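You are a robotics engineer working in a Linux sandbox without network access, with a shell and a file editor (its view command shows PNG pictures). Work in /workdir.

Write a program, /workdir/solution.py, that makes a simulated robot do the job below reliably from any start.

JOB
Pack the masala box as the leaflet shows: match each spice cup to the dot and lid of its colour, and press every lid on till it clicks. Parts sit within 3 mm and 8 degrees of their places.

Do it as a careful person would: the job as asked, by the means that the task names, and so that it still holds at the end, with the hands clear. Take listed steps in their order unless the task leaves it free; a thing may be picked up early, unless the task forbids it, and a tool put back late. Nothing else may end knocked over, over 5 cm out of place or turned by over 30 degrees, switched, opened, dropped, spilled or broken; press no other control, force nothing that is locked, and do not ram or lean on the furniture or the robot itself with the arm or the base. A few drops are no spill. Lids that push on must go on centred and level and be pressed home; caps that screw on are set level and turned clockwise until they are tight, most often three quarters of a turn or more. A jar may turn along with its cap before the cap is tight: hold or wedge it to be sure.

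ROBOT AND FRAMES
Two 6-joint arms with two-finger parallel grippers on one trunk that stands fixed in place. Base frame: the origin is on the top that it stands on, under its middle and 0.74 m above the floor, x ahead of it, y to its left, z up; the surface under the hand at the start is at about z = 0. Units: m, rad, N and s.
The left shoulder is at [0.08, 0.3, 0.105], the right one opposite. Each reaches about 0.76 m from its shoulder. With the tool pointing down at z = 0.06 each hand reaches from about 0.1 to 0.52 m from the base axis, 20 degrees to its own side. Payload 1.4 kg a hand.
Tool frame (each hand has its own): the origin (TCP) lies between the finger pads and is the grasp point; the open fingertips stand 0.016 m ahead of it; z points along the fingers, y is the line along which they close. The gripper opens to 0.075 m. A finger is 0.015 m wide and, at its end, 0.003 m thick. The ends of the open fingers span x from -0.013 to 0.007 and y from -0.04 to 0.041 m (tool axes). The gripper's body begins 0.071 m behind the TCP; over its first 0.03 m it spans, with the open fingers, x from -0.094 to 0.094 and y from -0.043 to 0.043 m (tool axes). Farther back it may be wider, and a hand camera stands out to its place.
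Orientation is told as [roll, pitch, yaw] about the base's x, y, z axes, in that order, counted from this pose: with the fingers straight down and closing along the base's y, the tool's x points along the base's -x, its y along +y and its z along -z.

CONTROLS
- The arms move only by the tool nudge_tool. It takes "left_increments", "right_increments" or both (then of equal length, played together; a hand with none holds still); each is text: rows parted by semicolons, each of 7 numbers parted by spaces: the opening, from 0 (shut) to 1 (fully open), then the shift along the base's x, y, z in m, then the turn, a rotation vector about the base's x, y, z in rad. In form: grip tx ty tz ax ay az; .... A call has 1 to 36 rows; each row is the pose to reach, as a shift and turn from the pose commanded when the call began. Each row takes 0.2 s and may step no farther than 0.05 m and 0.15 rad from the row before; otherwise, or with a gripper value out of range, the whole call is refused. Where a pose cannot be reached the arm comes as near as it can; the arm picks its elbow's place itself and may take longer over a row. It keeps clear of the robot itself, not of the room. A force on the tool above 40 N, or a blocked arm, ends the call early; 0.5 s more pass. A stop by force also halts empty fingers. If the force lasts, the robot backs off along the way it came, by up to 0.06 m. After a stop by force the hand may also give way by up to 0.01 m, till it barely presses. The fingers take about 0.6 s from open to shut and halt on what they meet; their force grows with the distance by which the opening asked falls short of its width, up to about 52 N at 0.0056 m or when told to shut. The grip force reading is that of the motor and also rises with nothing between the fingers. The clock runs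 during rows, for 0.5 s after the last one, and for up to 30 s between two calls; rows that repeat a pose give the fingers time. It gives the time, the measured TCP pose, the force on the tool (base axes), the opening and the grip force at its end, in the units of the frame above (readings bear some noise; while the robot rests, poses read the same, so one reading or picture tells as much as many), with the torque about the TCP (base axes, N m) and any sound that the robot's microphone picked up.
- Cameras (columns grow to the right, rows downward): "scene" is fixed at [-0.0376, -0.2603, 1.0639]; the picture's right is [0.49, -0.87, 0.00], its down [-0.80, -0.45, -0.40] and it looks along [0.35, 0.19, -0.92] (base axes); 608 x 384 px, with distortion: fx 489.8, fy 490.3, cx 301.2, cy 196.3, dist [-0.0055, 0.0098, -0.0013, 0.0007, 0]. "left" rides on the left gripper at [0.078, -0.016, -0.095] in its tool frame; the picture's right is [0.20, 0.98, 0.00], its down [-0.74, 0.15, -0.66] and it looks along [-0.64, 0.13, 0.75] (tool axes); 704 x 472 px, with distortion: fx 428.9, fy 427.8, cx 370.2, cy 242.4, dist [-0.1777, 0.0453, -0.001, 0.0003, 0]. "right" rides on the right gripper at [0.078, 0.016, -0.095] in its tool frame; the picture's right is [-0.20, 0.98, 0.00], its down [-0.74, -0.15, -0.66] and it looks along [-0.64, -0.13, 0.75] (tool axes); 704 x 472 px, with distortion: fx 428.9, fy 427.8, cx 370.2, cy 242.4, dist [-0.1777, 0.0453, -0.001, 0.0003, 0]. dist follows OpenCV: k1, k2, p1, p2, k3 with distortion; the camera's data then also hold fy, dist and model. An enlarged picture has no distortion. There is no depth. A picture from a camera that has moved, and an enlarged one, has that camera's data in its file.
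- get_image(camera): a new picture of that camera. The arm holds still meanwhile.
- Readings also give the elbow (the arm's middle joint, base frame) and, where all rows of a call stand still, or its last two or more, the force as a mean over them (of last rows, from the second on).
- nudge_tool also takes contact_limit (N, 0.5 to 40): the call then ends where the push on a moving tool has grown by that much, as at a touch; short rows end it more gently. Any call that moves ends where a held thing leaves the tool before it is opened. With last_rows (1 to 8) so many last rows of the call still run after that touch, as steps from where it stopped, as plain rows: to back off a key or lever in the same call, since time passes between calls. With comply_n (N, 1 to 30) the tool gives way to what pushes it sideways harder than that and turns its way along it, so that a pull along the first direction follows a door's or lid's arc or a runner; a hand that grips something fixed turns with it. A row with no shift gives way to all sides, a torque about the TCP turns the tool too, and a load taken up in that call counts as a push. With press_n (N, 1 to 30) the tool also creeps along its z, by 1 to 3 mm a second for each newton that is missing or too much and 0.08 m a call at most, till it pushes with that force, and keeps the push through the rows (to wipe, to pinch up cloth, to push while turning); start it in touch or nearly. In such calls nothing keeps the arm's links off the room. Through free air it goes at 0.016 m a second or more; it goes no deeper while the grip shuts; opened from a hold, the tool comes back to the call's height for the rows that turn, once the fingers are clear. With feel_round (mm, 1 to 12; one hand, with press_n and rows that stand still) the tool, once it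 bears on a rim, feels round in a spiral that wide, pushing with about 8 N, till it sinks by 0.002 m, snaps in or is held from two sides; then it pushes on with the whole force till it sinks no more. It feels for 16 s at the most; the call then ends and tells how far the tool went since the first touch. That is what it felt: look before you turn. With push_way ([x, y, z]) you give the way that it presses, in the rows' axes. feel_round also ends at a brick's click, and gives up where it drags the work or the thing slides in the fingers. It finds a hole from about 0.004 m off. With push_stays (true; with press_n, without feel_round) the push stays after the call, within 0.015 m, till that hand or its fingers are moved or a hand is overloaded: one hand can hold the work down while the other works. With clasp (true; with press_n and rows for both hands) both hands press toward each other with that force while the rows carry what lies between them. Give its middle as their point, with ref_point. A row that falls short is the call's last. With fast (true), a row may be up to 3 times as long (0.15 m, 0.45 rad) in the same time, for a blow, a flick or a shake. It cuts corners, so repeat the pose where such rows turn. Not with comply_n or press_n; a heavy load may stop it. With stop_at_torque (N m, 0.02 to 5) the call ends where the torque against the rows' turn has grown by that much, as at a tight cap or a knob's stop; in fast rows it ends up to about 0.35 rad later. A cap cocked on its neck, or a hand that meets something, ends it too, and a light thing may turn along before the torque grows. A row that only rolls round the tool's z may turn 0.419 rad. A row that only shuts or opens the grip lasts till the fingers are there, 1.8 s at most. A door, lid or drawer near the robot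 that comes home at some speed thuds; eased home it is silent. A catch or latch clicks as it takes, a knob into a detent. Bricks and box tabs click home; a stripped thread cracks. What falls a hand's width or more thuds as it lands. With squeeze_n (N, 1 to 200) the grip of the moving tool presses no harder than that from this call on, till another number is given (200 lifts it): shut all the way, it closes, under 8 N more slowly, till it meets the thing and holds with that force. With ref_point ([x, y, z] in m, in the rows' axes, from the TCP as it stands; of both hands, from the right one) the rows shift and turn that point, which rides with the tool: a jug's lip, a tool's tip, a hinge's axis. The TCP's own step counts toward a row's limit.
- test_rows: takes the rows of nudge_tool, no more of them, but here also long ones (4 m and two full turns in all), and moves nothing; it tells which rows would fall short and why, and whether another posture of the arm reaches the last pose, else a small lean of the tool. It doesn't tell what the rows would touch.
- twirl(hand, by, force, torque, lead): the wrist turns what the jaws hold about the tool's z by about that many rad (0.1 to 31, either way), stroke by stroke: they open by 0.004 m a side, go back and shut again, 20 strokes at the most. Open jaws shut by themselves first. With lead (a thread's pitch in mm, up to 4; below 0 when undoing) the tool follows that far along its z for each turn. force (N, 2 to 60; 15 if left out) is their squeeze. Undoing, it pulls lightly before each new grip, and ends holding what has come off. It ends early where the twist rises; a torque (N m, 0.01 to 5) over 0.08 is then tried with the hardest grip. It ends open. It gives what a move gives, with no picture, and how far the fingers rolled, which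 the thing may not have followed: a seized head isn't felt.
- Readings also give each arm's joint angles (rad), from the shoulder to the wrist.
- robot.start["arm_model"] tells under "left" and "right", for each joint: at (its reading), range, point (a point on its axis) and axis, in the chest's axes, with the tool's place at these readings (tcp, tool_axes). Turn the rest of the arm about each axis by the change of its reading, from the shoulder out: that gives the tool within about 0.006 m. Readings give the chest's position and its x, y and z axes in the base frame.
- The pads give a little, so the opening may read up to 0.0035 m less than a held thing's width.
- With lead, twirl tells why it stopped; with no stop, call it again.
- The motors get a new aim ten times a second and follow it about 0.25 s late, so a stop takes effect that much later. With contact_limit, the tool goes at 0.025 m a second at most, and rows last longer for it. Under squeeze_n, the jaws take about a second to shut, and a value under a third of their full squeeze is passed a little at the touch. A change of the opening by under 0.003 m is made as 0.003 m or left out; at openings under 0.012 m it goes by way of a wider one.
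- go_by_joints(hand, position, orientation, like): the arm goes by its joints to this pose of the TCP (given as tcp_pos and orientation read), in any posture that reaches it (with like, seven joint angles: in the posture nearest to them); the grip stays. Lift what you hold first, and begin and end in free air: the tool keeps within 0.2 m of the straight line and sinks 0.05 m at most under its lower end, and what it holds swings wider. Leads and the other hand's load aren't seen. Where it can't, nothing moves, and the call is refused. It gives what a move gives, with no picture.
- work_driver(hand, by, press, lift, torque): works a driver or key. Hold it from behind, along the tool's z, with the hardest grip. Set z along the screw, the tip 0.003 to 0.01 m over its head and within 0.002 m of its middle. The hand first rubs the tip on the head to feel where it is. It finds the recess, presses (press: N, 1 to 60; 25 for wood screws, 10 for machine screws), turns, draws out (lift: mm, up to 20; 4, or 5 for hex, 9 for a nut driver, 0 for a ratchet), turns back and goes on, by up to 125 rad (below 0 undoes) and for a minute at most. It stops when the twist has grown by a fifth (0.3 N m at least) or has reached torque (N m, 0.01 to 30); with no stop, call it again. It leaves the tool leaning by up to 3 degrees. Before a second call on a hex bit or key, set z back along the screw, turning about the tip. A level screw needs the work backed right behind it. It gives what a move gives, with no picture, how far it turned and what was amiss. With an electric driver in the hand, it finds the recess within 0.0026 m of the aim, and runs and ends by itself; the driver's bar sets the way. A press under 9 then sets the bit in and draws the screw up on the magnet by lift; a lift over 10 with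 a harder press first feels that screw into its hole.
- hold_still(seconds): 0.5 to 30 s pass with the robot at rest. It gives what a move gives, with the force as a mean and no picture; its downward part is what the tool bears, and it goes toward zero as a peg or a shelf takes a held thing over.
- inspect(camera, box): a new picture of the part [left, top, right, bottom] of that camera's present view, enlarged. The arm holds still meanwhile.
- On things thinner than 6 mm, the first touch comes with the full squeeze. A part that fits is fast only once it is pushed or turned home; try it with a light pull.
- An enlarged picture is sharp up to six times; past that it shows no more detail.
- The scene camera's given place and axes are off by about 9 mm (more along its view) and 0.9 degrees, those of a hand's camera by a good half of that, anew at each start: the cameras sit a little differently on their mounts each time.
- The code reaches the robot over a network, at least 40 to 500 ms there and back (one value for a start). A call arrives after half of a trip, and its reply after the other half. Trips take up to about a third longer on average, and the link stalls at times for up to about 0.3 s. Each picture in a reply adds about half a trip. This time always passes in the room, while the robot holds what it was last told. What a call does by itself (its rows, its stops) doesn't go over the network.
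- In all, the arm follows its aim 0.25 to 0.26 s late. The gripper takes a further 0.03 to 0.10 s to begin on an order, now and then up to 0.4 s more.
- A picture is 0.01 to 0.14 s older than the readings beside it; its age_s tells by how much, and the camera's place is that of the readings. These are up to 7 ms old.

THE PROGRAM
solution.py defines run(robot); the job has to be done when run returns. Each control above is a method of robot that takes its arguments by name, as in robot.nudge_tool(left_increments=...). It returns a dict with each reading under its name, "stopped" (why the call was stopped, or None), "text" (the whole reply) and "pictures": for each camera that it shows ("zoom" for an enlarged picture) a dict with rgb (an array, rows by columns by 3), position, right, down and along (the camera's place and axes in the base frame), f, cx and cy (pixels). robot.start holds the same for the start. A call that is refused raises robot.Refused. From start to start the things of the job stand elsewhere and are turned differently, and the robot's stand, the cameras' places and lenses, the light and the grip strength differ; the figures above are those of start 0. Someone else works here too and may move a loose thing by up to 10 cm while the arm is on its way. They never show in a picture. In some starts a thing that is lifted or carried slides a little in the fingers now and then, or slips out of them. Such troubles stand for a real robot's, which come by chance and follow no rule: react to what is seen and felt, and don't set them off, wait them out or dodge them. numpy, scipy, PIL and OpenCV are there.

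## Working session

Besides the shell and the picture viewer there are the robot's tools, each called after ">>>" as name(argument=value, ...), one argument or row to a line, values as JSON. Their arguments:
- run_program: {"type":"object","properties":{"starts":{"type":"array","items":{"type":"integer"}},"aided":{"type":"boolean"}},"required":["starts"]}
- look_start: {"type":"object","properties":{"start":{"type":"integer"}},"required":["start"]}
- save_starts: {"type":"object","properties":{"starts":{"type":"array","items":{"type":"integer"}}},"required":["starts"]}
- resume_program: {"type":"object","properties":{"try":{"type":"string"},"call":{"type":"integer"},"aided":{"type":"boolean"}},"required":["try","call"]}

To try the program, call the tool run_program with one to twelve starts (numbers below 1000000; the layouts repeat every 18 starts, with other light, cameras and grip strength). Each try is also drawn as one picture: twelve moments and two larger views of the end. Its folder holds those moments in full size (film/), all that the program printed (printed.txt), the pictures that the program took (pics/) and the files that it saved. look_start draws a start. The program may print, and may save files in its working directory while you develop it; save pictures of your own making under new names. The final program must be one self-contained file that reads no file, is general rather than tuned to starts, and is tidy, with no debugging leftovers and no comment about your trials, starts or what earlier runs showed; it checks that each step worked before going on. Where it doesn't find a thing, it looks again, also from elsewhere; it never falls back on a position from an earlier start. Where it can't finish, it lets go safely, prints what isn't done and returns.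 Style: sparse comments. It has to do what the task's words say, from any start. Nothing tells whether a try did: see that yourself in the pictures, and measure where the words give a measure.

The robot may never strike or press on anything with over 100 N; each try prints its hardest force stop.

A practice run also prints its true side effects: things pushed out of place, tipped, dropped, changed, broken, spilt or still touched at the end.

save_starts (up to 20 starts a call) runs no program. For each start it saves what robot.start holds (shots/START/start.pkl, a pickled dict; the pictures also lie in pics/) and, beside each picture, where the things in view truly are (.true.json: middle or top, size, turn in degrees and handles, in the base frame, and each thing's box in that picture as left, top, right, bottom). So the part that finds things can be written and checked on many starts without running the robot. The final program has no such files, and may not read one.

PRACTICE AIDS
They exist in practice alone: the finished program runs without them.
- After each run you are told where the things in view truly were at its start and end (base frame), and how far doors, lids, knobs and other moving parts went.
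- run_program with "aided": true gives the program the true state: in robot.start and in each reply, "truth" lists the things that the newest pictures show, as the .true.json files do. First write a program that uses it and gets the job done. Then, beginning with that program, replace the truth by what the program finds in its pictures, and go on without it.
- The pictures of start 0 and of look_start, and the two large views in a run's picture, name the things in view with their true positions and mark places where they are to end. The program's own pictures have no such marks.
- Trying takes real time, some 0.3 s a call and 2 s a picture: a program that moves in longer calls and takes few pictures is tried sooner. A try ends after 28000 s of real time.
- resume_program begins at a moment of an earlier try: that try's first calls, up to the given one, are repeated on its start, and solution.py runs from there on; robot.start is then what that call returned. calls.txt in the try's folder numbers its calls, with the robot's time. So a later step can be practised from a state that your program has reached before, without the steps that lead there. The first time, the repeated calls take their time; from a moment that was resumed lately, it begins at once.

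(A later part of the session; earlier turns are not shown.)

```bash
cd /workdir && wc -l src/* && cat src/a_geometry.py src/b_kinematics.py src/c_parts.py src/f_space.py
```

```text
   84 src/a_geometry.py
   94 src/b_kinematics.py
  102 src/c_parts.py
  139 src/d_view.py
  260 src/e_find.py
  109 src/f_space.py
  142 src/g_world.py
  187 src/h_arm.py
   93 src/i_plan.py
  200 src/j_scout.py
  273 src/k_job.py
 1683 total
"""Packs the masala box: seven cups, their lids, the glass lid and the spoon."""
from collections import namedtuple

import cv2
import numpy as np
from scipy.optimize import least_squares
from scipy.spatial.transform import Rotation

UP = np.array([0.0, 0.0, 1.0])
DOWN = np.diag([-1.0, 1.0, -1.0])


# ---------------------------------------------------------------- geometry

def rx(a):
    c, s = np.cos(a), np.sin(a)
    return np.array([[1, 0, 0], [0, c, -s], [0, s, c]])


def ry(a):
    c, s = np.cos(a), np.sin(a)
    return np.array([[c, 0, s], [0, 1, 0], [-s, 0, c]])


def rz(a):
    c, s = np.cos(a), np.sin(a)
    return np.array([[c, -s, 0], [s, c, 0], [0, 0, 1]])


def rot(v):
    return cv2.Rodrigues(np.array(v, float))[0]


def rotvec(R):
    return Rotation.from_matrix(R).as_rotvec()


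def pose(R, p):
    T = np.eye(4)
    T[:3, :3], T[:3, 3] = R, p
    return T


def shift(*p):
    return pose(np.eye(3), p)


def lifted(T, height):
    return shift(0, 0, height) @ T


def inv(T):
    return pose(T[:3, :3].T, -T[:3, :3].T @ T[:3, 3])


def apply(T, pts):
    return np.asarray(pts) @ T[:3, :3].T + T[:3, 3]


def moved(T, x):
    """T turned about its own origin by x[:3] and shifted by x[3:], in base axes."""
    return pose(rot(x[:3]) @ T[:3, :3], T[:3, 3] + x[3:])


def between(A, B):
    return np.r_[rotvec(B[:3, :3] @ A[:3, :3].T), B[:3, 3] - A[:3, 3]]


def norm(v):
    return np.linalg.norm(v, axis=-1)


def unit(v):
    return np.asarray(v, float) / np.maximum(norm(v), 1e-12)[..., None]


def tilt(T):
    return float(np.arccos(np.clip(T[2, 2], -1, 1)))


def grid(*axes):
    return np.stack(np.meshgrid(*axes, indexing='ij'), -1).reshape(-1, len(axes))


# ---------------------------------------------------------------- arm and gripper

SIDE = {'left': 1.0, 'right': -1.0}
Q_LOW = np.array([-2.583, -1.535, 0.035, -1.535, 0.035, -2.059])
Q_HIGH = np.array([3.019, 2.059, 3.054, 1.535, 3.106, 2.059])
UPPER, FORE, FORE_BEND = 0.264, float(np.hypot(0.245, 0.06)), float(np.arctan2(0.06, 0.245))
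WRIST, HAND = 0.074, np.array([-0.044, 0.0, -0.1663])
OPEN = 0.075
MOUNT = {'left': pose(rot([-0.5992, -0.4877, 1.3036]), [0.078, -0.016, -0.095]),
         'right': pose(rot([-0.5148, -0.6326, 1.69]), [0.078, 0.016, -0.095])}
PAD = np.array([0, 0, 0.01])
FINGER_FRONT = 0.007
# Rows of a finger's wedge: tool z, x of its back edge, thickness.
FINGER = np.array([[0.016, -0.0038, 0.0026], [0.008, -0.0122, 0.004], [0.0, -0.0198, 0.0055],
                   [-0.012, -0.0292, 0.0079], [-0.022, -0.0372, 0.0121], [-0.032, -0.052, 0.0164],
                   [-0.048, -0.096, 0.027], [-0.071, -0.096, 0.027]])


def tool_axes(yaw, pitch):
    """Fingers down, leaning outward by pitch toward the heading yaw."""
    return rz(yaw) @ ry(-pitch) @ DOWN


def heading(hand, p):
    return float(np.arctan2(p[1] - 0.3 * SIDE[hand], p[0] - 0.06))


def fk(hand, q):
    s = SIDE[hand]
    R0 = rz(-s * q[0])
    R1 = R0 @ ry(q[1])
    R2 = R1 @ ry(q[2] - np.pi / 2)
    R3 = R2 @ ry(q[3] - np.pi / 2)
    R5 = R3 @ rx(s * (q[4] - np.pi / 2)) @ rz(s * q[5])
    wrist = R0 @ [0.02, 0, 0] + R1 @ [0, 0, UPPER] + R2 @ [0.245, 0, 0.06] + R3 @ [0, 0, -WRIST]
    return pose(R5 @ DOWN, wrist + R5 @ HAND + [0.06, 0.3 * s, 0.105])


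def ik(hand, T):
    """Joint angles for one pose or a stack of poses; NaN where out of reach."""
    s = SIDE[hand]
    R = T[..., :3, :3] @ DOWN
    w = T[..., :3, 3] - R @ HAND - [0.06, 0.3 * s, 0.105]
    yaw = np.arctan2(w[..., 1], w[..., 0])
    cos, sin = np.cos(yaw)[..., None], np.sin(yaw)[..., None]
    ahead, across = cos * R[..., 0, :] + sin * R[..., 1, :], cos * R[..., 1, :] - sin * R[..., 0, :]
    roll = np.arcsin(np.clip(-across[..., 2], -1, 1))
    pitch = np.arctan2(ahead[..., 2], R[..., 2, 2])
    r, h = norm(w[..., :2]) - 0.02 + WRIST * np.sin(pitch), w[..., 2] + WRIST * np.cos(pitch)
    d = np.hypot(r, h)
    with np.errstate(invalid='ignore'):
        q1 = np.arctan2(r, h) - np.arccos((d * d + UPPER ** 2 - FORE ** 2) / (2 * d * UPPER))
        q2 = np.arccos((d * d - UPPER ** 2 - FORE ** 2) / (2 * UPPER * FORE)) + FORE_BEND
    spin = np.arctan2(across[..., 0], across[..., 1])
    return np.stack([-s * yaw, q1, q2, pitch - q1 - q2 + np.pi, np.pi / 2 + s * roll, s * spin], -1)


def read_pose(reply, hand):
    return pose(Rotation.from_euler('xyz', reply[hand + '_orientation']).as_matrix() @ DOWN, reply[hand + '_tcp_pos'])


class Model:
    """Where a hand truly is for its readings: joint offsets, sag under gravity and the lean of the arm's foot."""
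    MEAN = np.array([0, 6, 6, 0, 0, 0, 0, -16, 0, 4, 0, 0, 0, 0, 0, 0, 0, -2.4, 16]) / 1000
    SPREAD = np.array([8, 3, 4, 40, 30, 30, 3.5, 3, 1, 9, 2, 1.5, 1, 1, 1, 0.3, 0.5, 0.5, 18]) / 1000

    def __init__(self, hand, x=MEAN):
        self.hand, self.x = hand, x
        foot = shift(0.06, 0.3 * SIDE[hand], 0)
        self.foot = moved(foot, x[6:12]) @ inv(foot)
        self.wrist = pose(rot(x[12:15]), x[15:18])

    def slack(self, q):
        fore = q[..., 1] + q[..., 2] - np.pi / 2
        hand = -0.15 * np.sin(fore + q[..., 3] - np.pi / 2)
        elbow = 0.245 * np.cos(fore) + 0.06 * np.sin(fore) + 0.7 * hand
        shoulder = 1.3 * UPPER * np.sin(q[..., 1]) + elbow
        return self.x[:6] + np.stack([0 * hand, 0.012 * shoulder, self.x[18] * elbow, 0.087 * hand,
                                      0.0127 * np.cos(q[..., 4]), 0 * hand], -1)

    def tool(self, q):
        return self.foot @ fk(self.hand, q + self.slack(q)) @ self.wrist

    def joints(self, T):
        q = ik(self.hand, inv(self.foot) @ T @ inv(self.wrist))
        return q - self.slack(q - self.slack(q))

    def ease(self, T):
        """How far (rad) the joints stay from their limits and the elbow from being stretched."""
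        q = self.joints(T)
        room = np.minimum(np.minimum(q - Q_LOW, Q_HIGH - q).min(-1), (q[..., 2] - FORE_BEND - 0.3) / 2)
        return np.nan_to_num(room, nan=-1.0)


# ---------------------------------------------------------------- the parts

COLOURS = ['yellow', 'red', 'green', 'white', 'black', 'blue', 'orange']
SEATS = {c: 0.063 * np.array([np.cos(a), np.sin(a), 0]) + [0, 0, 0.004]
         for c, a in zip(COLOURS[1:], np.radians([-90, -30, 30, 90, 150, 210]))}
SEATS['yellow'] = np.array([0, 0, 0.004])
PAINTS = COLOURS + ['teak']
HOLDER = np.array([0, -0.121, 0.028])
BOARD, TALLEST = 0.012, 0.106
BOARD_MIDDLE, BOARD_HALF = np.array([-0.05, 0.0]), np.array([0.16, 0.4])

# All measures are from a part's foot. A Drum is an upright cylinder. A Ring is an edge that shows in pictures: the
# 'far' or 'near' half or 'all' of a level circle, a 'hole', the 'flanks' of a cylinder, or an upright 'oval'.
Drum = namedtuple('Drum', 'radius bottom top hollow centre opaque', defaults=(False, (0.0, 0.0), True))
Ring = namedtuple('Ring', 'form radius z colour trust height centre', defaults=(None, 1.0, 0.0, (0.0, 0.0)))
Shape = namedtuple('Shape', 'drums rings')


def shape_of(kind, colour=None):
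    if kind == 'cup':
        return Shape([Drum(0.026, 0, 0.036, True)],
                     [Ring('far', 0.02575, 0.036, colour), Ring('near', 0.025, 0.036),
                      Ring('near', 0.0255, 0.002, colour, 0.3), Ring('flanks', 0.026, 0.004, colour, 1.0, 0.031),
                      Ring('far', 0.0245, 0.021, None, 0.05)])
    if kind == 'lid':
        return Shape([Drum(0.029, 0, 0.0092), Drum(0.007, 0.0092, 0.026)],
                     [Ring('far', 0.0291, 0.0092, colour), Ring('near', 0.0292, 0.0092),
                      Ring('near', 0.0289, -0.0005, colour, 0.5), Ring('flanks', 0.029, 0, colour, 1.0, 0.009),
                      Ring('all', 0.0062, 0.026, None, 0.2), Ring('near', 0.0066, 0.0093, None, 0.3),
                      Ring('flanks', 0.007, 0.01, None, 0.5, 0.015)])
    if kind == 'cover':
        return Shape([Drum(0.103, 0, 0.011, True), Drum(0.0995, 0.011, 0.0335, True), Drum(0.0135, 0.0335, 0.0595),
                      Drum(0.0865, 0.031, 0.034, True), Drum(0.0995, 0.031, 0.0335, opaque=False)],
                     [Ring('hole', 0.0856, 0.0341, 'white'), Ring('near', 0.0995, 0.0293, None, 0.2),
                      Ring('far', 0.0972, 0.0342, 'white', 0.5), Ring('near', 0.10275, 0.0105, None, 0.3),
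                      Ring('flanks', 0.0135, 0.037, 'black', 2.0, 0.02), Ring('far', 0.012, 0.0593, 'black', 2.0)])
    if kind == 'spoon':
        return Shape([Drum(0.0038, 0, 0.0663), Drum(0.0125, 0.062, 0.094, opaque=False)],
                     [Ring('flanks', 0.0039, 0.003, 'teak', 1.0, 0.058), Ring('near', 0.0032, 0, 'teak', 2.0),
                      Ring('near', 0.0038, 0.0663, None, 2.0),
                      Ring('oval', 0.0128, 0.0778, 'teak', 1.0, 0.0162, (-0.0011, 0.0))])
    if kind == 'stub':
        return Shape([Drum(0.0137, 0, 0.023)],
                     [Ring('far', 0.0137, 0.023, 'teak'), Ring('near', 0.0137, 0.023), Ring('near', 0.0137, 0, 'teak'),
                      Ring('near', 0.0057, 0.023, None, 2.0), Ring('flanks', 0.0137, 0, 'teak', 1.0, 0.023)])
    if kind == 'holder':
        return Shape([Drum(0.008, 0, HOLDER[2])],
                     [Ring('all', 0.008, HOLDER[2], None, 3.0), Ring('hole', 0.0056, HOLDER[2], None, 3.0)])
    return joined(Shape([Drum(0.1, 0, 0.04, True)],
                        [Ring('far', 0.0995, 0.04, None, 0.5), Ring('near', 0.0985, 0.0396, None, 0.2)]),
                  shape_of('holder'), HOLDER * [1, 1, 0])


def joined(shape, other, p=(0, 0, 0)):
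    """A shape with another one added at p."""
    drums = [d._replace(bottom=d.bottom + p[2], top=d.top + p[2], centre=np.add(d.centre, p[:2])) for d in other.drums]
    rings = [r._replace(z=r.z + p[2], centre=np.add(r.centre, p[:2])) for r in other.rings]
    return Shape(shape.drums + drums, shape.rings + rings)


def box_shape(packed=()):
    """The box with the parts that are in it."""
    shape = shape_of('box')
    for colour, seat in SEATS.items():
        if ('cup', colour) not in packed:
            shape = joined(shape, Shape([], [Ring('all', 0.0199, 0, colour)]), seat)
    for name in sorted(packed, key=str):
        if name[0] != 'spoon':
            shape = joined(shape, shape_of(*name), place_of(name))
    return shape


def place_of(name):
    """Where a part's foot belongs, in the box's axes."""
    kind, colour = name
    if colour:
        return SEATS[colour] + [0, 0, 0.029 if kind == 'lid' else 0]
    return np.array([0, 0, 0.031]) if kind == 'cover' else HOLDER * [1, 1, 0] + SEATS['yellow']


def solids(shape, T):
    """Rows of origin, axis, radius, bottom, top, hollow, opaque."""
    return np.array([[*apply(T, [*d.centre, 0]), *T[:3, 2], d.radius, d.bottom, d.top, d.hollow, d.opaque]
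                     for d in shape.drums])


def hidden(pts, eye, S, grow):
    """Which points the solids hide from the eye."""
    S = S[S[:, 10] > 0]
    rel, d = pts[:, None] - S[:, :3], eye - pts
    pz, dz = (rel * S[:, 3:6]).sum(-1), d @ S[:, 3:6].T + 1e-12
    a = np.maximum((d * d).sum(-1)[:, None] - dz ** 2, 1e-12)
    b = (rel * d[:, None]).sum(-1) - pz * dz
    disc = b * b - a * ((rel * rel).sum(-1) - pz ** 2 - (S[:, 6] + grow) ** 2)
    root = np.sqrt(np.maximum(disc, 0))
    t0, t1 = (-b - root) / a, (-b + root) / a
    u0, u1 = (S[:, 7] - grow - pz) / dz, (S[:, 8] + grow - pz) / dz
    lo, hi = np.maximum(np.minimum(u0, u1), 0), np.minimum(np.maximum(u0, u1), 1)
    wall = ((t0 > lo) & (t0 < hi)) | ((t1 > lo) & (t1 < hi))
    return ((disc > 0) & np.where(S[:, 9] > 0, wall, np.maximum(t0, lo) < np.minimum(t1, hi))).any(1)


# ---------------------------------------------------------------- room to move

def hull(hand, width):
    """Balls (x, y, z, radius) that fill the hand."""
    balls = [[0.083, -0.016 * SIDE[hand], -0.11, 0.02], [0.045, 0, -0.11, 0.02], [-0.044, 0, -0.17, 0.045]]
    balls += [[x, y, -0.094, 0.023] for x in (-0.075, -0.035, 0.005) for y in (-0.023, 0.023)]
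    for z in (0.0147, 0.011, 0.007, 0.002, -0.004, -0.012, -0.022, -0.034, -0.048, -0.06):
        back, thick = (np.interp(-z, -FINGER[:, 0], FINGER[:, k]) for k in (1, 2))
        balls += [[x, s * (width + thick) / 2, z, thick / 2] for s in (1, -1)
                  for x in np.linspace(back + thick / 2, FINGER_FRONT - thick / 2, 5)]
    return np.array(balls)


def skin(kind, T):
    """Points (as balls) on the rim and underside of a part."""
    a = np.linspace(0, 2 * np.pi, 30, endpoint=False)
    out = np.c_[np.cos(a), np.sin(a), 0 * a]
    body = shape_of(kind).drums[0]
    pts = [k * body.radius * out for k in (0.3, 0.55, 0.8, 1)] + [body.radius * out + body.top * UP]
    return np.pad(apply(T, np.vstack(pts)), ((0, 0), (0, 1)))


def slab(top):
    return np.array([[0, 0, 0, 0, 0, 1, 2.0, -1, top, 0, 1]])


def fixtures(box):
    """The table, the robot's own feet and pole, and the leaflet that leans behind the box."""
    posts = [[x, y, 0, 0, 0, 1, r, 0, top, 0, 1] for x, y, r, top in
             [(0.06, 0.3, 0.06, 0.165), (0.06, -0.3, 0.06, 0.165), (0, 0, 0.035, 1.0), (0, 0, 0.07, 0.03)]]
    leaflet = [box[0, 3] + 0.183, box[1, 3], 0.135, *unit([1, 0, -0.52]), 0.24, 0, 0.02, 0, 1]
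    return np.vstack([slab(0.005), posts, leaflet])


def clearance(balls, T, S):
    """For each pose of the balls, their least distance from the solids."""
    centre = T[..., :3, 3].reshape(-1, 3)
    S = np.vstack([slab(-0.5), S[norm(S[:, None, :2] - centre[:, :2]).min(1) - S[:, 6] < 0.2]])
    pts = balls[:, :3] @ T[..., :3, :3].swapaxes(-1, -2) + T[..., None, :3, 3]
    z = pts @ S[:, 3:6].T - (S[:, :3] * S[:, 3:6]).sum(1)
    square = (pts ** 2).sum(-1)[..., None] - 2 * pts @ S[:, :3].T + (S[:, :3] ** 2).sum(1)
    side = np.sqrt(np.maximum(square - z * z, 0)) - S[:, 6]
    side = np.where((S[:, 9] > 0) & (S[:, 6] > 0.05), abs(side + 0.001) - 0.001, side)
    end = np.maximum(S[:, 7] - z, z - S[:, 8])
    gap = np.where((side > 0) & (end > 0), np.hypot(side, end), np.maximum(side, end))
    return (gap.min(-1) - balls[:, 3]).min(-1)


def to_polar(hand, T):
    """The wrist's reach and bearing, the tool's height, and its yaw (from that bearing), pitch and roll."""
    R = T[:3, :3] @ DOWN
    w = T[:3, 3] - R @ HAND - [0.06, 0.3 * SIDE[hand], 0]
    bearing = np.arctan2(w[1], w[0])
    return np.r_[norm(w[:2]), bearing, T[2, 3], Rotation.from_matrix(rz(-bearing) @ R).as_euler('ZYX')]


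def from_polar(hand, c):
    R = rz(c[1] + c[3]) @ ry(c[4]) @ rx(c[5])
    xy = rz(c[1])[:2, 0] * c[0] + (R @ HAND)[:2] + [0.06, 0.3 * SIDE[hand]]
    return pose(R @ DOWN, [*xy, c[2]])


def sweep(hand, a, b, step):
    """Poses from polar a (left out) to polar b, no more than step apart."""
    probe = [from_polar(hand, c) for c in np.linspace(a, b, 7)]
    moves = np.array([between(A, B) for A, B in zip(probe, probe[1:])])
    count = int(np.ceil(6 * max(norm(moves[:, 3:]).max() / step, norm(moves[:, :3]).max() / 0.11, 0.01)))
    return [from_polar(hand, c) for c in np.linspace(a, b, count + 1)[1:]]


def line(A, B, step, turn=0.11):
    x = between(A, B)
    count = int(np.ceil(max(norm(x[3:]) / step, norm(x[:3]) / turn, 0.01)))
    return [moved(A, x * k / count) for k in range(1, count + 1)]


def route(model, balls, A, B, S, margin):
    """Polar corners of the lowest way up from A, across and down to B, and by how much it falls short of the margin."""
    hand, a, b = model.hand, to_polar(model.hand, A), to_polar(model.hand, B)
    crowd = np.vstack([S, slab(BOARD + 0.04)])

    def raised(c, level, ease, nods=(0,)):
        tries = [[c[0] + out, c[1], max(level, c[2]), c[3], c[4] - nod, c[5]]
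                 for nod in nods for out in sorted(np.arange(-28, 13) * 0.005, key=abs)]
        T = np.array([from_polar(hand, t) for t in tries])
        free = clearance(balls, T, S[S[:, 8] > 0.15]) > margin
        return np.array(tries[np.argmax(2 * (model.ease(T) > ease) + free)])

    def shortfall(way, solid, need):
        T = [T for start, end in zip(way, way[1:]) for T in sweep(hand, start, end, 0.012)]
        gap = clearance(balls, np.array([from_polar(hand, way[0])] + T), solid).min()
        return max(need - gap, 0.0) + (model.ease(np.array(T)).min() < 0)

    ends = np.array([A, B])
    need, ease = np.minimum(clearance(balls, ends, S) - 0.002, 0.01), np.minimum(model.ease(ends) - 0.001, 0.04)
    best = (None, np.inf)
    for bends in (0, 3):
        for level in np.arange(min(a[2], b[2]), 0.24, 0.008):
            up, over = raised(a, level, ease[0]), raised(b, level, ease[1])
            via = [raised(c, level, 0.1, (0, 0.15, 0.3, 0.45)) for c in np.linspace(up, over, bends + 2)[1:-1]]
            way = [a, up, *via, over, b]
            short = shortfall(way[:2], S, need[0]) + shortfall(way[1:-1], crowd, margin) + shortfall(way[-2:], S, need[1])
            if short == 0:
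                return way, short
            if short < best[1] - 0.001:
                best = (way, short)
    return best
```

```bash
cd /workdir && cat src/g_world.py src/h_arm.py
```

```text
# ---------------------------------------------------------------- what is known of the table

PARTS = [(kind, colour) for kind in ('cup', 'lid') for colour in COLOURS] + [('cover', None), ('spoon', None)]
MIDDLE = {'cup': 0.018, 'lid': 0.0046, 'cover': 0.035, 'spoon': 0.05}
Sighting = namedtuple('Sighting', 'name T proof sharpness')


def body_of(name):
    return joined(shape_of('spoon'), shape_of('stub')) if name[0] == 'spoon' else shape_of(*name)


def middle_of(name, T):
    return apply(T, MIDDLE[name[0]] * UP)


def overlap(a, b):
    reach = [shape_of(s.name[0]).drums[0].radius for s in (a, b)]
    return norm((middle_of(a.name, a.T) - middle_of(b.name, b.T))[:2]) < max(reach) + 0.2 * min(reach)


class World:
    def __init__(self, box):
        self.box = box
        self.fixed = fixtures(box)
        self.low, self.high = box[:2, 3] - [0.35, 0.55], box[:2, 3] + [0.2, 0.55]
        self.surveyed = False
        self.packed = set()
        self.sightings = []
        self.loose, self.last_seen, self.handled = {}, {}, set()
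        self.cells = grid(*[np.arange(a, b, 0.005) for a, b in zip(self.low, self.high)])
        self.ground = 0.0

    def solids(self, without=None):
        loose = [solids(body_of(name), T) for name, T in self.loose.items() if name != without]
        inside = [solids(shape_of(*name), self.goal(name)) for name in self.packed if name != without]
        return np.vstack([self.fixed, solids(shape_of('box'), self.box), *loose, *inside])

    def obstacles(self, without=None):
        return np.vstack([self.solids(without), slab(0.005 if self.surveyed else TALLEST)])

    def goal(self, name):
        return self.box @ shift(*place_of(name))

    def leads(self, view):
        """Names and places that are worth a fit in this picture; a part that was handled may lie in or on the box."""
        area = (self.low, self.high)
        found = [((kind, c), p) for c in COLOURS for p in spots(view, c, *area) for kind in ('cup', 'lid')]
        found += [(('cover', None), p) for p in cover_spots(view, *area)]
        found += [(('spoon', None), np.r_[p[:2], BOARD + MIDDLE['spoon']]) for p in spoon_spots(view, *area)]
        for name, p in found:
            for foot in (0, 0.008, 0.04) if name in self.handled else (0,):
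                q = view.level(p, BOARD + foot + MIDDLE[name[0]])
                if name not in self.packed and (norm(q[:2] - self.box[:2, 3]) < 0.11) == (foot > 0):
                    yield name, q

    def credible(self, name, f):
        middle = middle_of(name, f.T)
        if name[1] and norm((middle - self.box[:3, 3])[:2]) < 0.1:
            inside = [solids(shape_of(*other), self.goal(other)) for other in self.packed]
            if f.proof < 0.2 or clearance(np.zeros((1, 4)), shift(*middle), np.vstack([NOTHING, *inside])) < -0.005:
                return False
        return f.quality > (0.3 if name[0] == 'spoon' else 0.42) and f.seen > 0.35

    def observe(self, view, reach, wanted=None):
        """Fits the loose parts within reach of a camera and updates the sightings; returns the wanted part's fit."""
        def in_range(p):
            return norm(p - view.eye) < reach and view.sees(p[None])[0] and not hidden(p[None], view.eye, self.fixed, 0)

        old = [s for s in self.sightings if in_range(middle_of(s.name, s.T))]
        tasks = [(s.name, middle_of(s.name, s.T), s) for s in old]
        for name, p in self.leads(view):
            if in_range(p) and not any(name == other and norm(p - q) < 0.02 for other, q, _ in tasks):
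                tasks.append((name, p, None))
        self.sightings = [s for s in self.sightings if not any(s is o for o in old)]
        S, fits = self.solids(), []
        for name, p, before in tasks:
            others = S[norm(S[:, :2] - p[:2]) > (0.07 if name[0] == 'cover' else 0.035)]
            f = match(view, name, p, others, before and before.T)
            new = Sighting(name, f.T, f.proof, f.proof / norm(p - view.eye) ** 2)
            good = self.credible(name, f)
            if good and name == wanted:
                fits.append(f)
            if before and good and overlap(new, before):
                faded = before._replace(sharpness=0.7 * before.sharpness)
                sharper = max(new, faded, key=lambda s: s.sharpness)
                self.sightings.append(sharper._replace(proof=0.7 * before.proof + new.proof))
                continue
            if good:
                self.sightings.append(new)
            if before and outline(view, body_of(name), before.T, others).seen < 0.7:
                self.sightings.append(before)
        self.resolve()
        self.map_ground(view)
        fits = [f for f in fits if wanted in self.loose and norm((f.T - self.loose[wanted])[:3, 3]) < 0.02]
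        return max(fits, key=lambda f: f.proof, default=None)

    def resolve(self):
        """Of sightings that exclude each other, the best proven one counts."""
        chosen = []
        for s in sorted(self.sightings, key=lambda s: -s.proof):
            if s.name not in self.packed and not any(s.name == c.name or overlap(s, c) for c in chosen):
                chosen.append(s)
        self.loose = {s.name: s.T for s in chosen}
        self.last_seen.update({name: T[:3, 3] for name, T in self.loose.items()})

    def forget(self, name):
        gone = Sighting(name, self.loose[name], 0, 0) if name in self.loose else None
        self.sightings = [s for s in self.sightings if s.name != name and not (gone and overlap(s, gone))]
        self.resolve()

    def expect(self, name, T):
        self.forget(name)
        self.sightings.append(Sighting(name, T, 1.0, 0.0))
        self.resolve()

    def map_ground(self, view):
        """Notes where the bare board and the bare table show."""
        maps = [top_view(view, [view.odds[k]], self.low, self.high, z, 0.005)[0][0] for k, z in SURFACES]
        self.ground = np.maximum(self.ground, maps)

    def still_free(self, view, spot, name, others):
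        """Whether a part's spot looks bare; if not, it is struck off the map."""
        radius = shape_of(*name).drums[0].radius
        pts = spot[:3, 3] + radius * np.array([p for p in grid(*[np.linspace(-1, 1, 13)] * 2, [0]) if norm(p) <= 1])
        pts = pts[view.sees(pts) & ~hidden(pts, view.eye, np.vstack([self.solids(), others]), 0.004)]
        if len(pts) < 10 or sample(view.odds[len(PAINTS):].max(0), view.project(pts)).mean() > 0.6:
            return True
        self.ground[:, (norm(self.cells - spot[:2, 3]) < radius).reshape(self.ground.shape[1:])] = 0
        return False

    def free_spots(self, name):
        """Level places where a part can stand with room around it."""
        radius, S = shape_of(name[0]).drums[0].radius, self.solids(name)
        S = S[(S[:, 8] > 0.006) & (S[:, 5] > 0.5)]
        room = (norm(self.cells[:, None] - S[:, :2]) - S[:, 6]).min(1) - radius
        found = []
        for seen, (_, z) in zip(self.ground, SURFACES):
            ok = (cv2.filter2D(seen, -1, disc(radius + 0.012, 0.005)).ravel() > 0.9) & (room > 0.012)
            found.append(np.c_[self.cells[ok], np.full(ok.sum(), z), room[ok]])
        return np.vstack(found)


# ---------------------------------------------------------------- moving an arm

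class Mishap(Exception):
    """A step went wrong in a way that a fresh look may mend."""


Load = namedtuple('Load', 'name T')
Photo = namedtuple('Photo', 'picture joints width')
ROWS = 18


class Link:
    """The robot, with its latest readings."""

    def __init__(self, robot):
        self.robot, self.reply, self.clicks = robot, robot.start, 0

    def act(self, control, **arguments):
        try:
            self.reply = getattr(self.robot, control)(**arguments)
        except self.robot.Refused as refusal:
            raise Mishap('a move was refused (%s)' % refusal) from refusal
        self.clicks += any(row.startswith('heard') and ('snap' in row or 'click' in row)
                           for row in self.reply['text'].splitlines())
        return self.reply

    def picture(self, camera):
        return self.robot.get_image(camera=camera)['pictures'][camera]


class Arm:
    def __init__(self, link, hand):
        self.link, self.hand = link, hand
        self.model, self.mount, self.grey = Model(hand), MOUNT[hand], GREY
        self.opening, self.load = OPEN, None
        # The reading that the present command stands for; the rows of a call count from it.
        self.aim = self.reading

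    @property
    def reading(self):
        return read_pose(self.link.reply, self.hand)

    @property
    def joints(self):
        return ik(self.hand, self.reading)

    @property
    def T(self):
        return self.model.tool(self.joints)

    @property
    def width(self):
        return self.link.reply[self.hand + '_width']

    @property
    def lean(self):
        axis = self.load.T[:3, 2]
        return np.array([np.arctan2(-axis[0], -axis[2]), np.arcsin(axis[1])])

    def held(self):
        return solids(shape_of(*self.load.name), self.T @ self.load.T) if self.load else NOTHING

    def balls(self):
        if self.load is None:
            return hull(self.hand, self.opening)
        return np.vstack([hull(self.hand, self.width), skin(self.load.name[0], self.load.T)])

    def aims(self, poses):
        """The readings at which the tool is truly in these poses."""
        aims = [fk(self.hand, self.model.joints(T)) for T in poses]
        if not np.isfinite(aims).all():
            raise Mishap('a pose is out of reach')
        return aims

    def rows(self, aims):
        moves = [between(self.aim, T) for A, B in zip([self.aim] + aims, aims) for T in line(A, B, 0.048, 0.125)]
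        text = '; '.join(' '.join('%.5f' % v for v in (self.opening / OPEN, *x[3:], *x[:3])) for x in moves)
        return {self.hand + '_increments': text}

    def reaches(self, poses):
        return 'fall short' not in self.link.robot.test_rows(**self.rows(self.aims(poses)))['text']

    def send(self, aims, **options):
        """Plays rows and returns why they stopped, if they did. Half of a small miss is put down to chance."""
        stopped = self.link.act('nudge_tool', **self.rows(aims), **options)['stopped']
        miss = between(aims[-1], self.reading)
        self.aim = moved(aims[-1], miss if stopped or norm(miss[3:]) > 0.004 else miss / 2)
        if self.load and not self.holds():
            raise Mishap('it slipped out of the fingers')
        return stopped

    def follow(self, poses):
        for first in range(0, len(poses), ROWS):
            stopped = self.send(self.aims(poses[first:first + ROWS]))
            if stopped:
                raise Mishap('the hand was %s' % stopped)

    def press(self, force):
        """Pushes straight down, then takes most of the push off again."""
        if not self.send([self.aim] * 12, press_n=force, push_way=[0, 0, -1]):
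            self.send([lifted(self.aim, 0.006), lifted(self.aim, 0.012)])

    def lower(self, T, force):
        """Goes down to a pose until something is felt, and returns the height that is left."""
        self.send(self.aims(line(self.T, T, 0.003)), contact_limit=force)
        return self.T[2, 3] - T[2, 3]

    def holds(self):
        reply, grip = self.link.reply, GRIPS[self.load.name[0]]
        return self.width > 0.4 * grip.width and reply[self.hand + '_grasp_force'] > 3 and 'left the tool' not in reply['text']

    def glide(self, T, step=0.015):
        self.follow(line(self.T, T, step))

    def settle(self, T, point=np.zeros(3), within=0.0007, tries=3):
        """Corrects what friction and sag have left at a point (tool axes), and returns the distance that remains."""
        for tried in range(tries + 1):
            gap = norm(apply(self.T, point) - apply(T, point))
            if tried == tries or gap < within and norm(between(self.T, T)[:3]) < 0.015:
                return gap
            self.follow([T])

    def way_to(self, T, S, margin=0.022, land=True):
        """The poses of a free way to T, or to a pose above it; None if there is none."""
        corners, short = route(self.model, self.balls(), self.T, T, S, margin)
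        if short > 0.7 * margin:
            return None
        poses = []
        for a, b in zip(corners, corners[1:] if land else corners[1:-1]):
            if norm(b - a) > 1e-6:
                poses += poses[-1:] + sweep(self.hand, a, b, 0.03 if self.load else 0.04)
        return poses

    def travel(self, T, S, land=True):
        poses = self.way_to(T, S, land=land)
        if poses is None:
            raise Mishap('there is no free way')
        self.follow(poses)

    def grip(self, opening, **options):
        self.opening = opening
        self.send([self.aim] * 2, **options)

    def snap(self):
        return self.develop(Photo(self.link.picture(self.hand), self.joints, self.width))

    def develop(self, photo):
        view = View(photo.picture)
        view.photo, view.T = photo, self.model.tool(photo.joints) @ self.mount
        view.mask_fingers(self.mount, photo.width)
        classify(view, self.grey)
        return view

    def viewpoint(self, target, S, distance, slant, turn):
        """The cost and pose of a free view of the target from about this distance and slant, turned by about turn."""
        ray = self.mount[:3, :3] @ unit([0, -0.17, 1])
        ways = grid(np.arange(-1.75, 1.8, 0.25), np.arange(-0.4, 0.65, 0.1), [0.7, 0.85, 1, 1.15, 1.4, 1.7])
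        R = np.array([tool_axes(heading(self.hand, target) + yaw, pitch) for yaw, pitch, _ in ways])
        T = np.tile(np.eye(4), (len(ways), 1, 1))
        T[:, :3, :3], T[:, :3, 3] = R, target - (R @ ray) * distance * ways[:, 2:] - R @ self.mount[:3, 3]
        cost = abs(np.arccos(-(R @ ray)[:, 2]) - slant) + 1.5 * abs(ways[:, 2] - 1) + 0.5 * abs(ways[:, 0] - turn)
        order = [k for k, ease in zip(np.argsort(cost), self.model.ease(T[np.argsort(cost)])) if ease > 0.1]
        balls = hull(self.hand, OPEN)
        return next(((cost[k], T[k]) for k in order if clearance(balls, T[k], S) > 0.025), (np.inf, None))

    def outlooks(self, cells, S):
        """Free poses high over the table, and how well each shows each point of a grid."""
        ways = grid(np.arange(0.14, 0.45, 0.06), np.arange(-1.2, 1.3, 0.2), [0.15, 0.19], np.arange(-1.5, 1.6, 0.5),
                    [-0.3, 0, 0.3], [0])
        poses = np.array([from_polar(self.hand, c) for c in ways])
        poses = poses[self.model.ease(poses) > 0.1]
        poses = poses[clearance(hull(self.hand, OPEN), poses, S) > 0.025]
        view, screens = View(self.link.robot.start['pictures'][self.hand]), S[(S[:, 6] > 0.05) & (S[:, 6] < 1)]
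        view.mask_fingers(self.mount, OPEN)
        pts, shown = cells.reshape(-1, 3), []
        for T in poses:
            view.T = T @ self.mount
            sharp = view.sees(pts) * ramp(norm(pts - view.eye), 0.5, 0.33)
            sharp[sharp > 0] *= ~hidden(pts[sharp > 0], view.eye, screens, 0)
            shown.append(cv2.erode(sharp.reshape(cells.shape[:2]), np.ones((3, 3))).ravel())
        return poses, np.array(shown)

    def rest_pose(self):
        side = SIDE[self.hand]
        return pose(tool_axes(0.7 * side, 0.15), [0.26, 0.47 * side, 0.17])
```

```bash
cd /workdir && cat src/i_plan.py src/j_scout.py
```

```text
# ---------------------------------------------------------------- choosing grasps

# height: of the pads on the part; approach, release: openings; hover, entry: heights over the part's place;
# slide: how freely a picture may move the part between the pads.
Grip = namedtuple('Grip', 'height width approach release squeeze hover entry slide')
GRIPS = {'cup': Grip(0.024, 0.052, 0.07, 0.057, 25, 0.046, 0.009, 0.006),
         'lid': Grip(0.0195, 0.014, 0.036, 0.028, 40, 0.014, 0.009, 0.006),
         'cover': Grip(0.046, 0.027, 0.05, 0.045, 200, 0.02, 0.012, 0.006),
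         'spoon': Grip(0.078, 0.025, 0.045, 0.042, 20, 0.033, 0.028, 0.00005)}
LEANS = np.radians(grid([-45, -32, -20, -8, 5, 13, 20, 26, 32, 42, 52], [0]))
SPOON_LEANS = np.radians(grid([-8, 2, 12, 22], [-24, -12, 0, 12, 24]))
STANDING = np.radians([-30, 38])
LOOK = shift(0, 0, -0.055)
Plan = namedtuple('Plan', 'cost arm lean yaw spot', defaults=(None,) * 4)


def grasp(kind, yaw, lean):
    """The tool's pose in a part's axes; lean is its pitch and roll."""
    R = rz(yaw) @ rx(lean[1]) @ tool_axes(0, lean[0])
    return pose(R, GRIPS[kind].height * UP - R @ PAD)


def first_lift(kind):
    return 0.032 if kind == 'spoon' else 0.018


def rate(arm, kind, P, S, leans, hover=None, shunned=()):
    """For each lean, the cost and the yaw of the best way to take a part at P, or to lower it there from hover."""
    grip, facing = GRIPS[kind], heading(arm.hand, P[:3, 3]) - np.arctan2(P[1, 0], P[0, 0])
    yaws = np.zeros(1) if kind == 'spoon' else facing + np.radians(np.arange(-110, 111, 10))
    T = np.array([[P @ grasp(kind, yaw, lean) for yaw in yaws] for lean in leans])
    if hover is None:
        ease = arm.model.ease(np.array([T, lifted(T, first_lift(kind)), T @ LOOK])).min(0)
        checks = [(grip.approach, T), (grip.approach, T @ shift(0, 0, -0.02)), (OPEN, T @ LOOK)]
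    else:
        ease = arm.model.ease(np.array([T, lifted(T, max(hover, 0.022))])).min(0)
        checks = [(grip.release, T), (grip.release, lifted(T, 0.015))]
    room, ok = np.full(ease.shape, -1.0), ease > 0.02
    if ok.any():
        room[ok] = np.min([clearance(hull(arm.hand, width), poses[ok], S) for width, poses in checks], 0)
    cost = (3 * ramp(ease, 0.2, 0.02) ** 2 + 4 * ramp(room, 0.01, 0.001) ** 2 + 0.3 * abs(yaws - facing)
            + 2 * norm(leans - [0.25, 0])[:, None])
    for hand, bad in shunned:
        alike = (norm(T[..., :3, 3] - bad[:3, 3]) < 0.02) & ((T[..., :3, :3] * bad[:3, :3]).sum((-1, -2)) > 2.85)
        cost += 3 * alike * (hand == arm.hand)
    cost[room <= 0.001] = np.inf
    return cost.min(1), yaws[cost.argmin(1)]


def rate_place(world, arm, name, leans):
    cost, yaw = rate(arm, name[0], world.goal(name), world.obstacles(name), leans, GRIPS[name[0]].hover)
    return np.where((leans[:, 0] > -0.25) & (leans[:, 0] < STANDING[1]), cost, np.inf), yaw


def rate_spot(world, arm, name, leans, spot):
    """A steeply held part is set down leaning a little, and rights itself."""
    return rate(arm, name[0], spot, world.obstacles(name), np.clip(leans, *STANDING), 0.02)


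def likely_spots(world, name, arms, near, count=6):
    """A few free spots, well apart, that these arms reach easily."""
    free = world.free_spots(name)
    rank = ramp(free[:, 3], 0.05, 0.012) + norm(free[:, :2] - near[:2]) + norm(free[:, :2] - world.box[:2, 3])
    for arm in arms:
        rank += 10 * np.maximum(abs(norm(free[:, :2] - [0.06, 0.3 * SIDE[arm.hand]]) - 0.32) - 0.08, 0)
    for _ in range(min(count, len(free))):
        spot = shift(*free[rank.argmin(), :3])
        rank[norm(free[:, :2] - spot[:2, 3]) < 0.04] += 100
        yield spot


def make_plan(world, arms, name, shunned):
    """The best grasp that takes a part to its place or, failing that, to a spot from which one does."""
    kind, P, S = name[0], world.loose[name], world.obstacles(name)
    leans = SPOON_LEANS if kind == 'spoon' else LEANS
    picks = {arm: rate(arm, kind, P, S, leans, None, shunned) for arm in arms}
    places = {arm: rate_place(world, arm, name, leans)[0] for arm in arms}

    def best(arm, after, spot=None):
        cost = picks[arm][0] + after
        return Plan(cost.min(), arm, leans[cost.argmin()], picks[arm][1][cost.argmin()], spot)

    plans = [best(arm, places[arm]) for arm in arms]
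    giver, taker = min(arms, key=lambda arm: picks[arm][0].min()), min(arms, key=lambda arm: places[arm].min())
    least = picks[giver][0].min() + places[taker].min() + 3
    if kind != 'spoon' and min(plan.cost for plan in plans) > least:
        for near in {giver, taker}:
            for spot in likely_spots(world, name, {giver, near}, P[:3, 3], 4):
                onward = (rate(taker, kind, spot, S, leans)[0] + places[taker]).min()
                plans.append(best(giver, rate_spot(world, giver, name, leans, spot)[0] + min(onward, 12) + 2, spot))
    return min(plans, key=lambda plan: plan.cost)


# ---------------------------------------------------------------- getting to know the table

Shot = namedtuple('Shot', 'arm joints tool fit')
ANYWHERE = np.array([[0.15, -0.5], [0.65, 0.5]])


def on_board(T):
    return pose(rz(np.arctan2(T[1, 0], T[0, 0])), [*T[:2, 3], BOARD])


def spot_box(view, low, high, packed=(), others=NOTHING):
    """The box's fit, searched for over an area."""
    score, T = find_box(view, low, high, packed)
    if score < 2:
        return Fit(T)
    if norm(T[:3, 3] - view.eye) > 0.6:
        return fit(view, box_shape(packed), T, 0.02, (0.01, 0.01, 0.003), (3, 2, 1.5, 1.2), others)
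    return fit(view, box_shape(packed), T, 0.1, 0.02, (8, 6, 4, 3, 2, 1.5, 1.2), others)


def calibrate(arms, shots, box):
    """Fits the arms' models and the box's pose to all pictures of the box; returns that pose and the misfit."""
    noise = np.diag(np.repeat([0.001, 0.0004], 3) ** 2)
    weights = [np.linalg.inv(np.linalg.cholesky(np.linalg.inv(s.fit.info + np.eye(6)) + noise)) for s in shots]

    def unpack(x):
        models = {arm: Model(arm.hand, Model.MEAN + Model.SPREAD * y) for arm, y in zip(arms, x[3:].reshape(2, -1))}
        return moved(box, 0.01 * np.r_[0, 0, x[:3], 0]), models

    def misfit(x):
        T, models = unpack(x)
        gaps = [w @ between(s.fit.T, s.tool @ inv(models[s.arm].tool(s.joints)) @ T) for s, w in zip(shots, weights)]
        return np.r_[np.ravel(gaps), x[3:]]

    result = least_squares(misfit, np.zeros(3 + 2 * len(Model.MEAN)), loss='soft_l1', f_scale=2)
    box, models = unpack(result.x)
    for arm in arms:
        arm.model = models[arm]
    return box, abs(result.fun).max()


class Scout:
    def __init__(self, robot):
        self.link = Link(robot)
        self.arms = [Arm(self.link, hand) for hand in SIDE]
        self.out = set(self.arms)
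        self.world = None
        self.search = None

    def obstacles(self):
        return self.world.obstacles() if self.world else slab(TALLEST)

    def clear(self, keep=None):
        """Takes the hands, all but one, to their resting places."""
        for arm in self.arms:
            if arm in self.out and arm is not keep:
                arm.travel(arm.rest_pose(), self.obstacles())
        self.out = {keep}

    def look(self, arm, T):
        """A picture from this pose, or None if there is no way to it."""
        if T is None:
            return None
        self.clear(arm)
        arm.opening = OPEN
        way = arm.way_to(T, self.obstacles())
        if way is None:
            return None
        arm.follow(way)
        return arm.snap()

    def viewpoint(self, target, distance, slant, turn=0.0):
        """The hand that best shows a target, and its pose."""
        found = {arm: arm.viewpoint(np.asarray(target), self.obstacles(), distance, slant, turn) for arm in self.arms}
        arm = min(self.arms, key=lambda arm: found[arm][0] + 0.3 * (arm not in self.out))
        return arm, found[arm][1]

    def tour(self, count, near=None):
        """Hands and poses that show the table between them, the surroundings of a point first."""
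        world = self.world
        xs, ys = (np.arange(a, b, 0.02) for a, b in zip(world.low, world.high))
        cells = grid(xs, ys, [0.03])
        off = abs(cells[:, :2] - world.box[:2, 3] - BOARD_MIDDLE) - BOARD_HALF
        interest = ramp(off.max(1), 0.1, 0.0) ** 2 * (norm(cells[:, :2] - world.box[:2, 3]) > 0.1)
        if near is not None:
            interest += 6 * np.exp(-0.5 * (norm(cells[:, :2] - near[:2]) / 0.08) ** 2)
        options = [arm.outlooks(cells.reshape(len(xs), -1, 3), self.obstacles()) for arm in self.arms]
        arms = [arm for arm, (poses, _) in zip(self.arms, options) for _ in poses]
        poses, shown = (np.concatenate(column) for column in zip(*options))
        stops = []
        for _ in range(count):
            k = np.argmax(shown @ interest)
            stops.append((arms[k], poses[k]))
            interest *= 1 - 0.9 * shown[k]
            shown[norm(poses[:, :3, 3] - poses[k, :3, 3]) < 0.06] *= 0.5
        return stops

    def box_pictures(self):
        if self.world is None:
            yield View(self.link.robot.start['pictures']['scene'])
        self.clear()
        yield View(self.link.picture('scene'))
        for y in (-0.1, 0.1, 0.3, -0.3):
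            yield self.look(*self.viewpoint([0.4, y, BOARD], 0.33, 0.6))

    def search_box(self, packed=()):
        for view in filter(None, self.box_pictures()):
            classify(view, find_grey([view]))
            found = spot_box(view, *ANYWHERE, packed)
            if found.quality > 0.45 and found.seen > 0.6:
                return on_board(found.T)
        raise Mishap('the box is not to be seen')

    def survey(self):
        """Calibrates both hands on the box and takes stock of the parts."""
        for arm in self.arms:
            arm.model = Model(arm.hand)
        self.world = world = World(self.search_box())
        shots, photos = [], {}
        for arm in sorted(self.arms, key=lambda arm: SIDE[arm.hand] * world.box[1, 3]):
            stops = [arm.viewpoint(world.box[:3, 3], self.obstacles(), 0.23, 0.6, turn)[1] for turn in (-1.2, 0, 1.2)]
            photos[arm] = [view.photo for T in stops if (view := self.look(arm, T))]
            shots = self.learn(arm, photos[arm], shots)
        stops = self.tour(24)
        for arm, T in sorted(stops[:8], key=lambda stop: (stop[0] not in self.out, abs(stop[1][1, 3]))):
            if view := self.look(arm, T):
                photos[arm].append(view.photo)
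        for arm in self.arms:
            shots = self.learn(arm, photos[arm], shots)
        world.fixed = fixtures(world.box)
        for arm in self.arms:
            for photo in photos[arm]:
                world.observe(arm.develop(photo), 0.5)
        self.search = stops[8:]
        for name in PARTS:
            self.find(name)
        world.surveyed = True

    def learn(self, arm, photos, shots):
        """Calibrates a hand's camera and arm from its photos, and returns the shots with its own renewed."""
        if len(photos) < 2:
            raise Mishap('a hand has no view of the box')
        views = [View(photo.picture) for photo in photos[:4]]
        arm.mount, arm.grey = find_mount(arm.hand, views), find_grey(views)
        centre = self.world.box[:2, 3]
        fits = [spot_box(arm.develop(photo), centre - 0.08, centre + 0.08) for photo in photos]
        mine = [Shot(arm, photo.joints, arm.model.tool(photo.joints), f) for photo, f in zip(photos, fits)
                if f.quality > 0.5 and f.seen > 0.5]
        shots = [s for s in shots if s.arm is not arm] + mine
        self.world.box, misfit = calibrate(self.arms, shots, self.world.box)
        if len(mine) < 2 or misfit > 6:
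            raise Mishap('the pictures of the box do not agree')
        return shots

    def see_box(self, view, others=NOTHING):
        """The box's pose as this picture shows it, or None."""
        world, shape = self.world, box_shape(self.world.packed)
        others = np.vstack([others, *(solids(body_of(name), T) for name, T in world.loose.items())])

        def better(old, T):
            new = fit(view, shape, T, (0.004, 0.004, 0.012), (0.003, 0.003, 0.0015), others=others)
            return new if new.seen > 0.07 and new.quality > old.quality else old

        found = better(Fit(world.box), world.box)
        if found.quality < 0.42:
            found = better(found, slide_match(view, shape, world.box, 0.02, others)[1])
        if found.quality < 0.33:
            wide = spot_box(view, world.box[:2, 3] - 0.13, world.box[:2, 3] + 0.13, world.packed, others)
            found = better(found, on_board(wide.T))
        for _ in range(2):
            if norm((found.T - world.box)[:2, 3]) > 0.0015:
                found = better(found, on_board(found.T))
        if found.quality < 0.28 or found.quality < 0.5 - found.seen:
            return None
        world.box = on_board(found.T)
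        return found.T

    def find_box_again(self):
        for turn in (0, 0.8, -0.8):
            view = self.look(*self.viewpoint(self.world.box[:3, 3] + 0.02 * UP, 0.26, 0.5, turn))
            if view and self.see_box(view) is not None:
                return view
            if turn > 0:
                self.world.box = self.search_box(self.world.packed)
        raise Mishap('the box is not to be seen')

    def find(self, name):
        """Looks for a part whose place isn't known: where it was last, then all over. A search that has
        turned up a false lead goes on where it left off."""
        world, last = self.world, self.world.last_seen.get(name)
        if name not in world.loose and self.search is None:
            self.search = [] if last is None else [self.viewpoint(last, 0.26, 0.45, turn) for turn in (0, 0.8, -0.8)]
            self.search += self.tour(16, last)
        while name not in world.loose and self.search:
            view = self.look(*self.search.pop(0))
            if view:
                world.observe(view, 0.5, name)
        return name in world.loose
```

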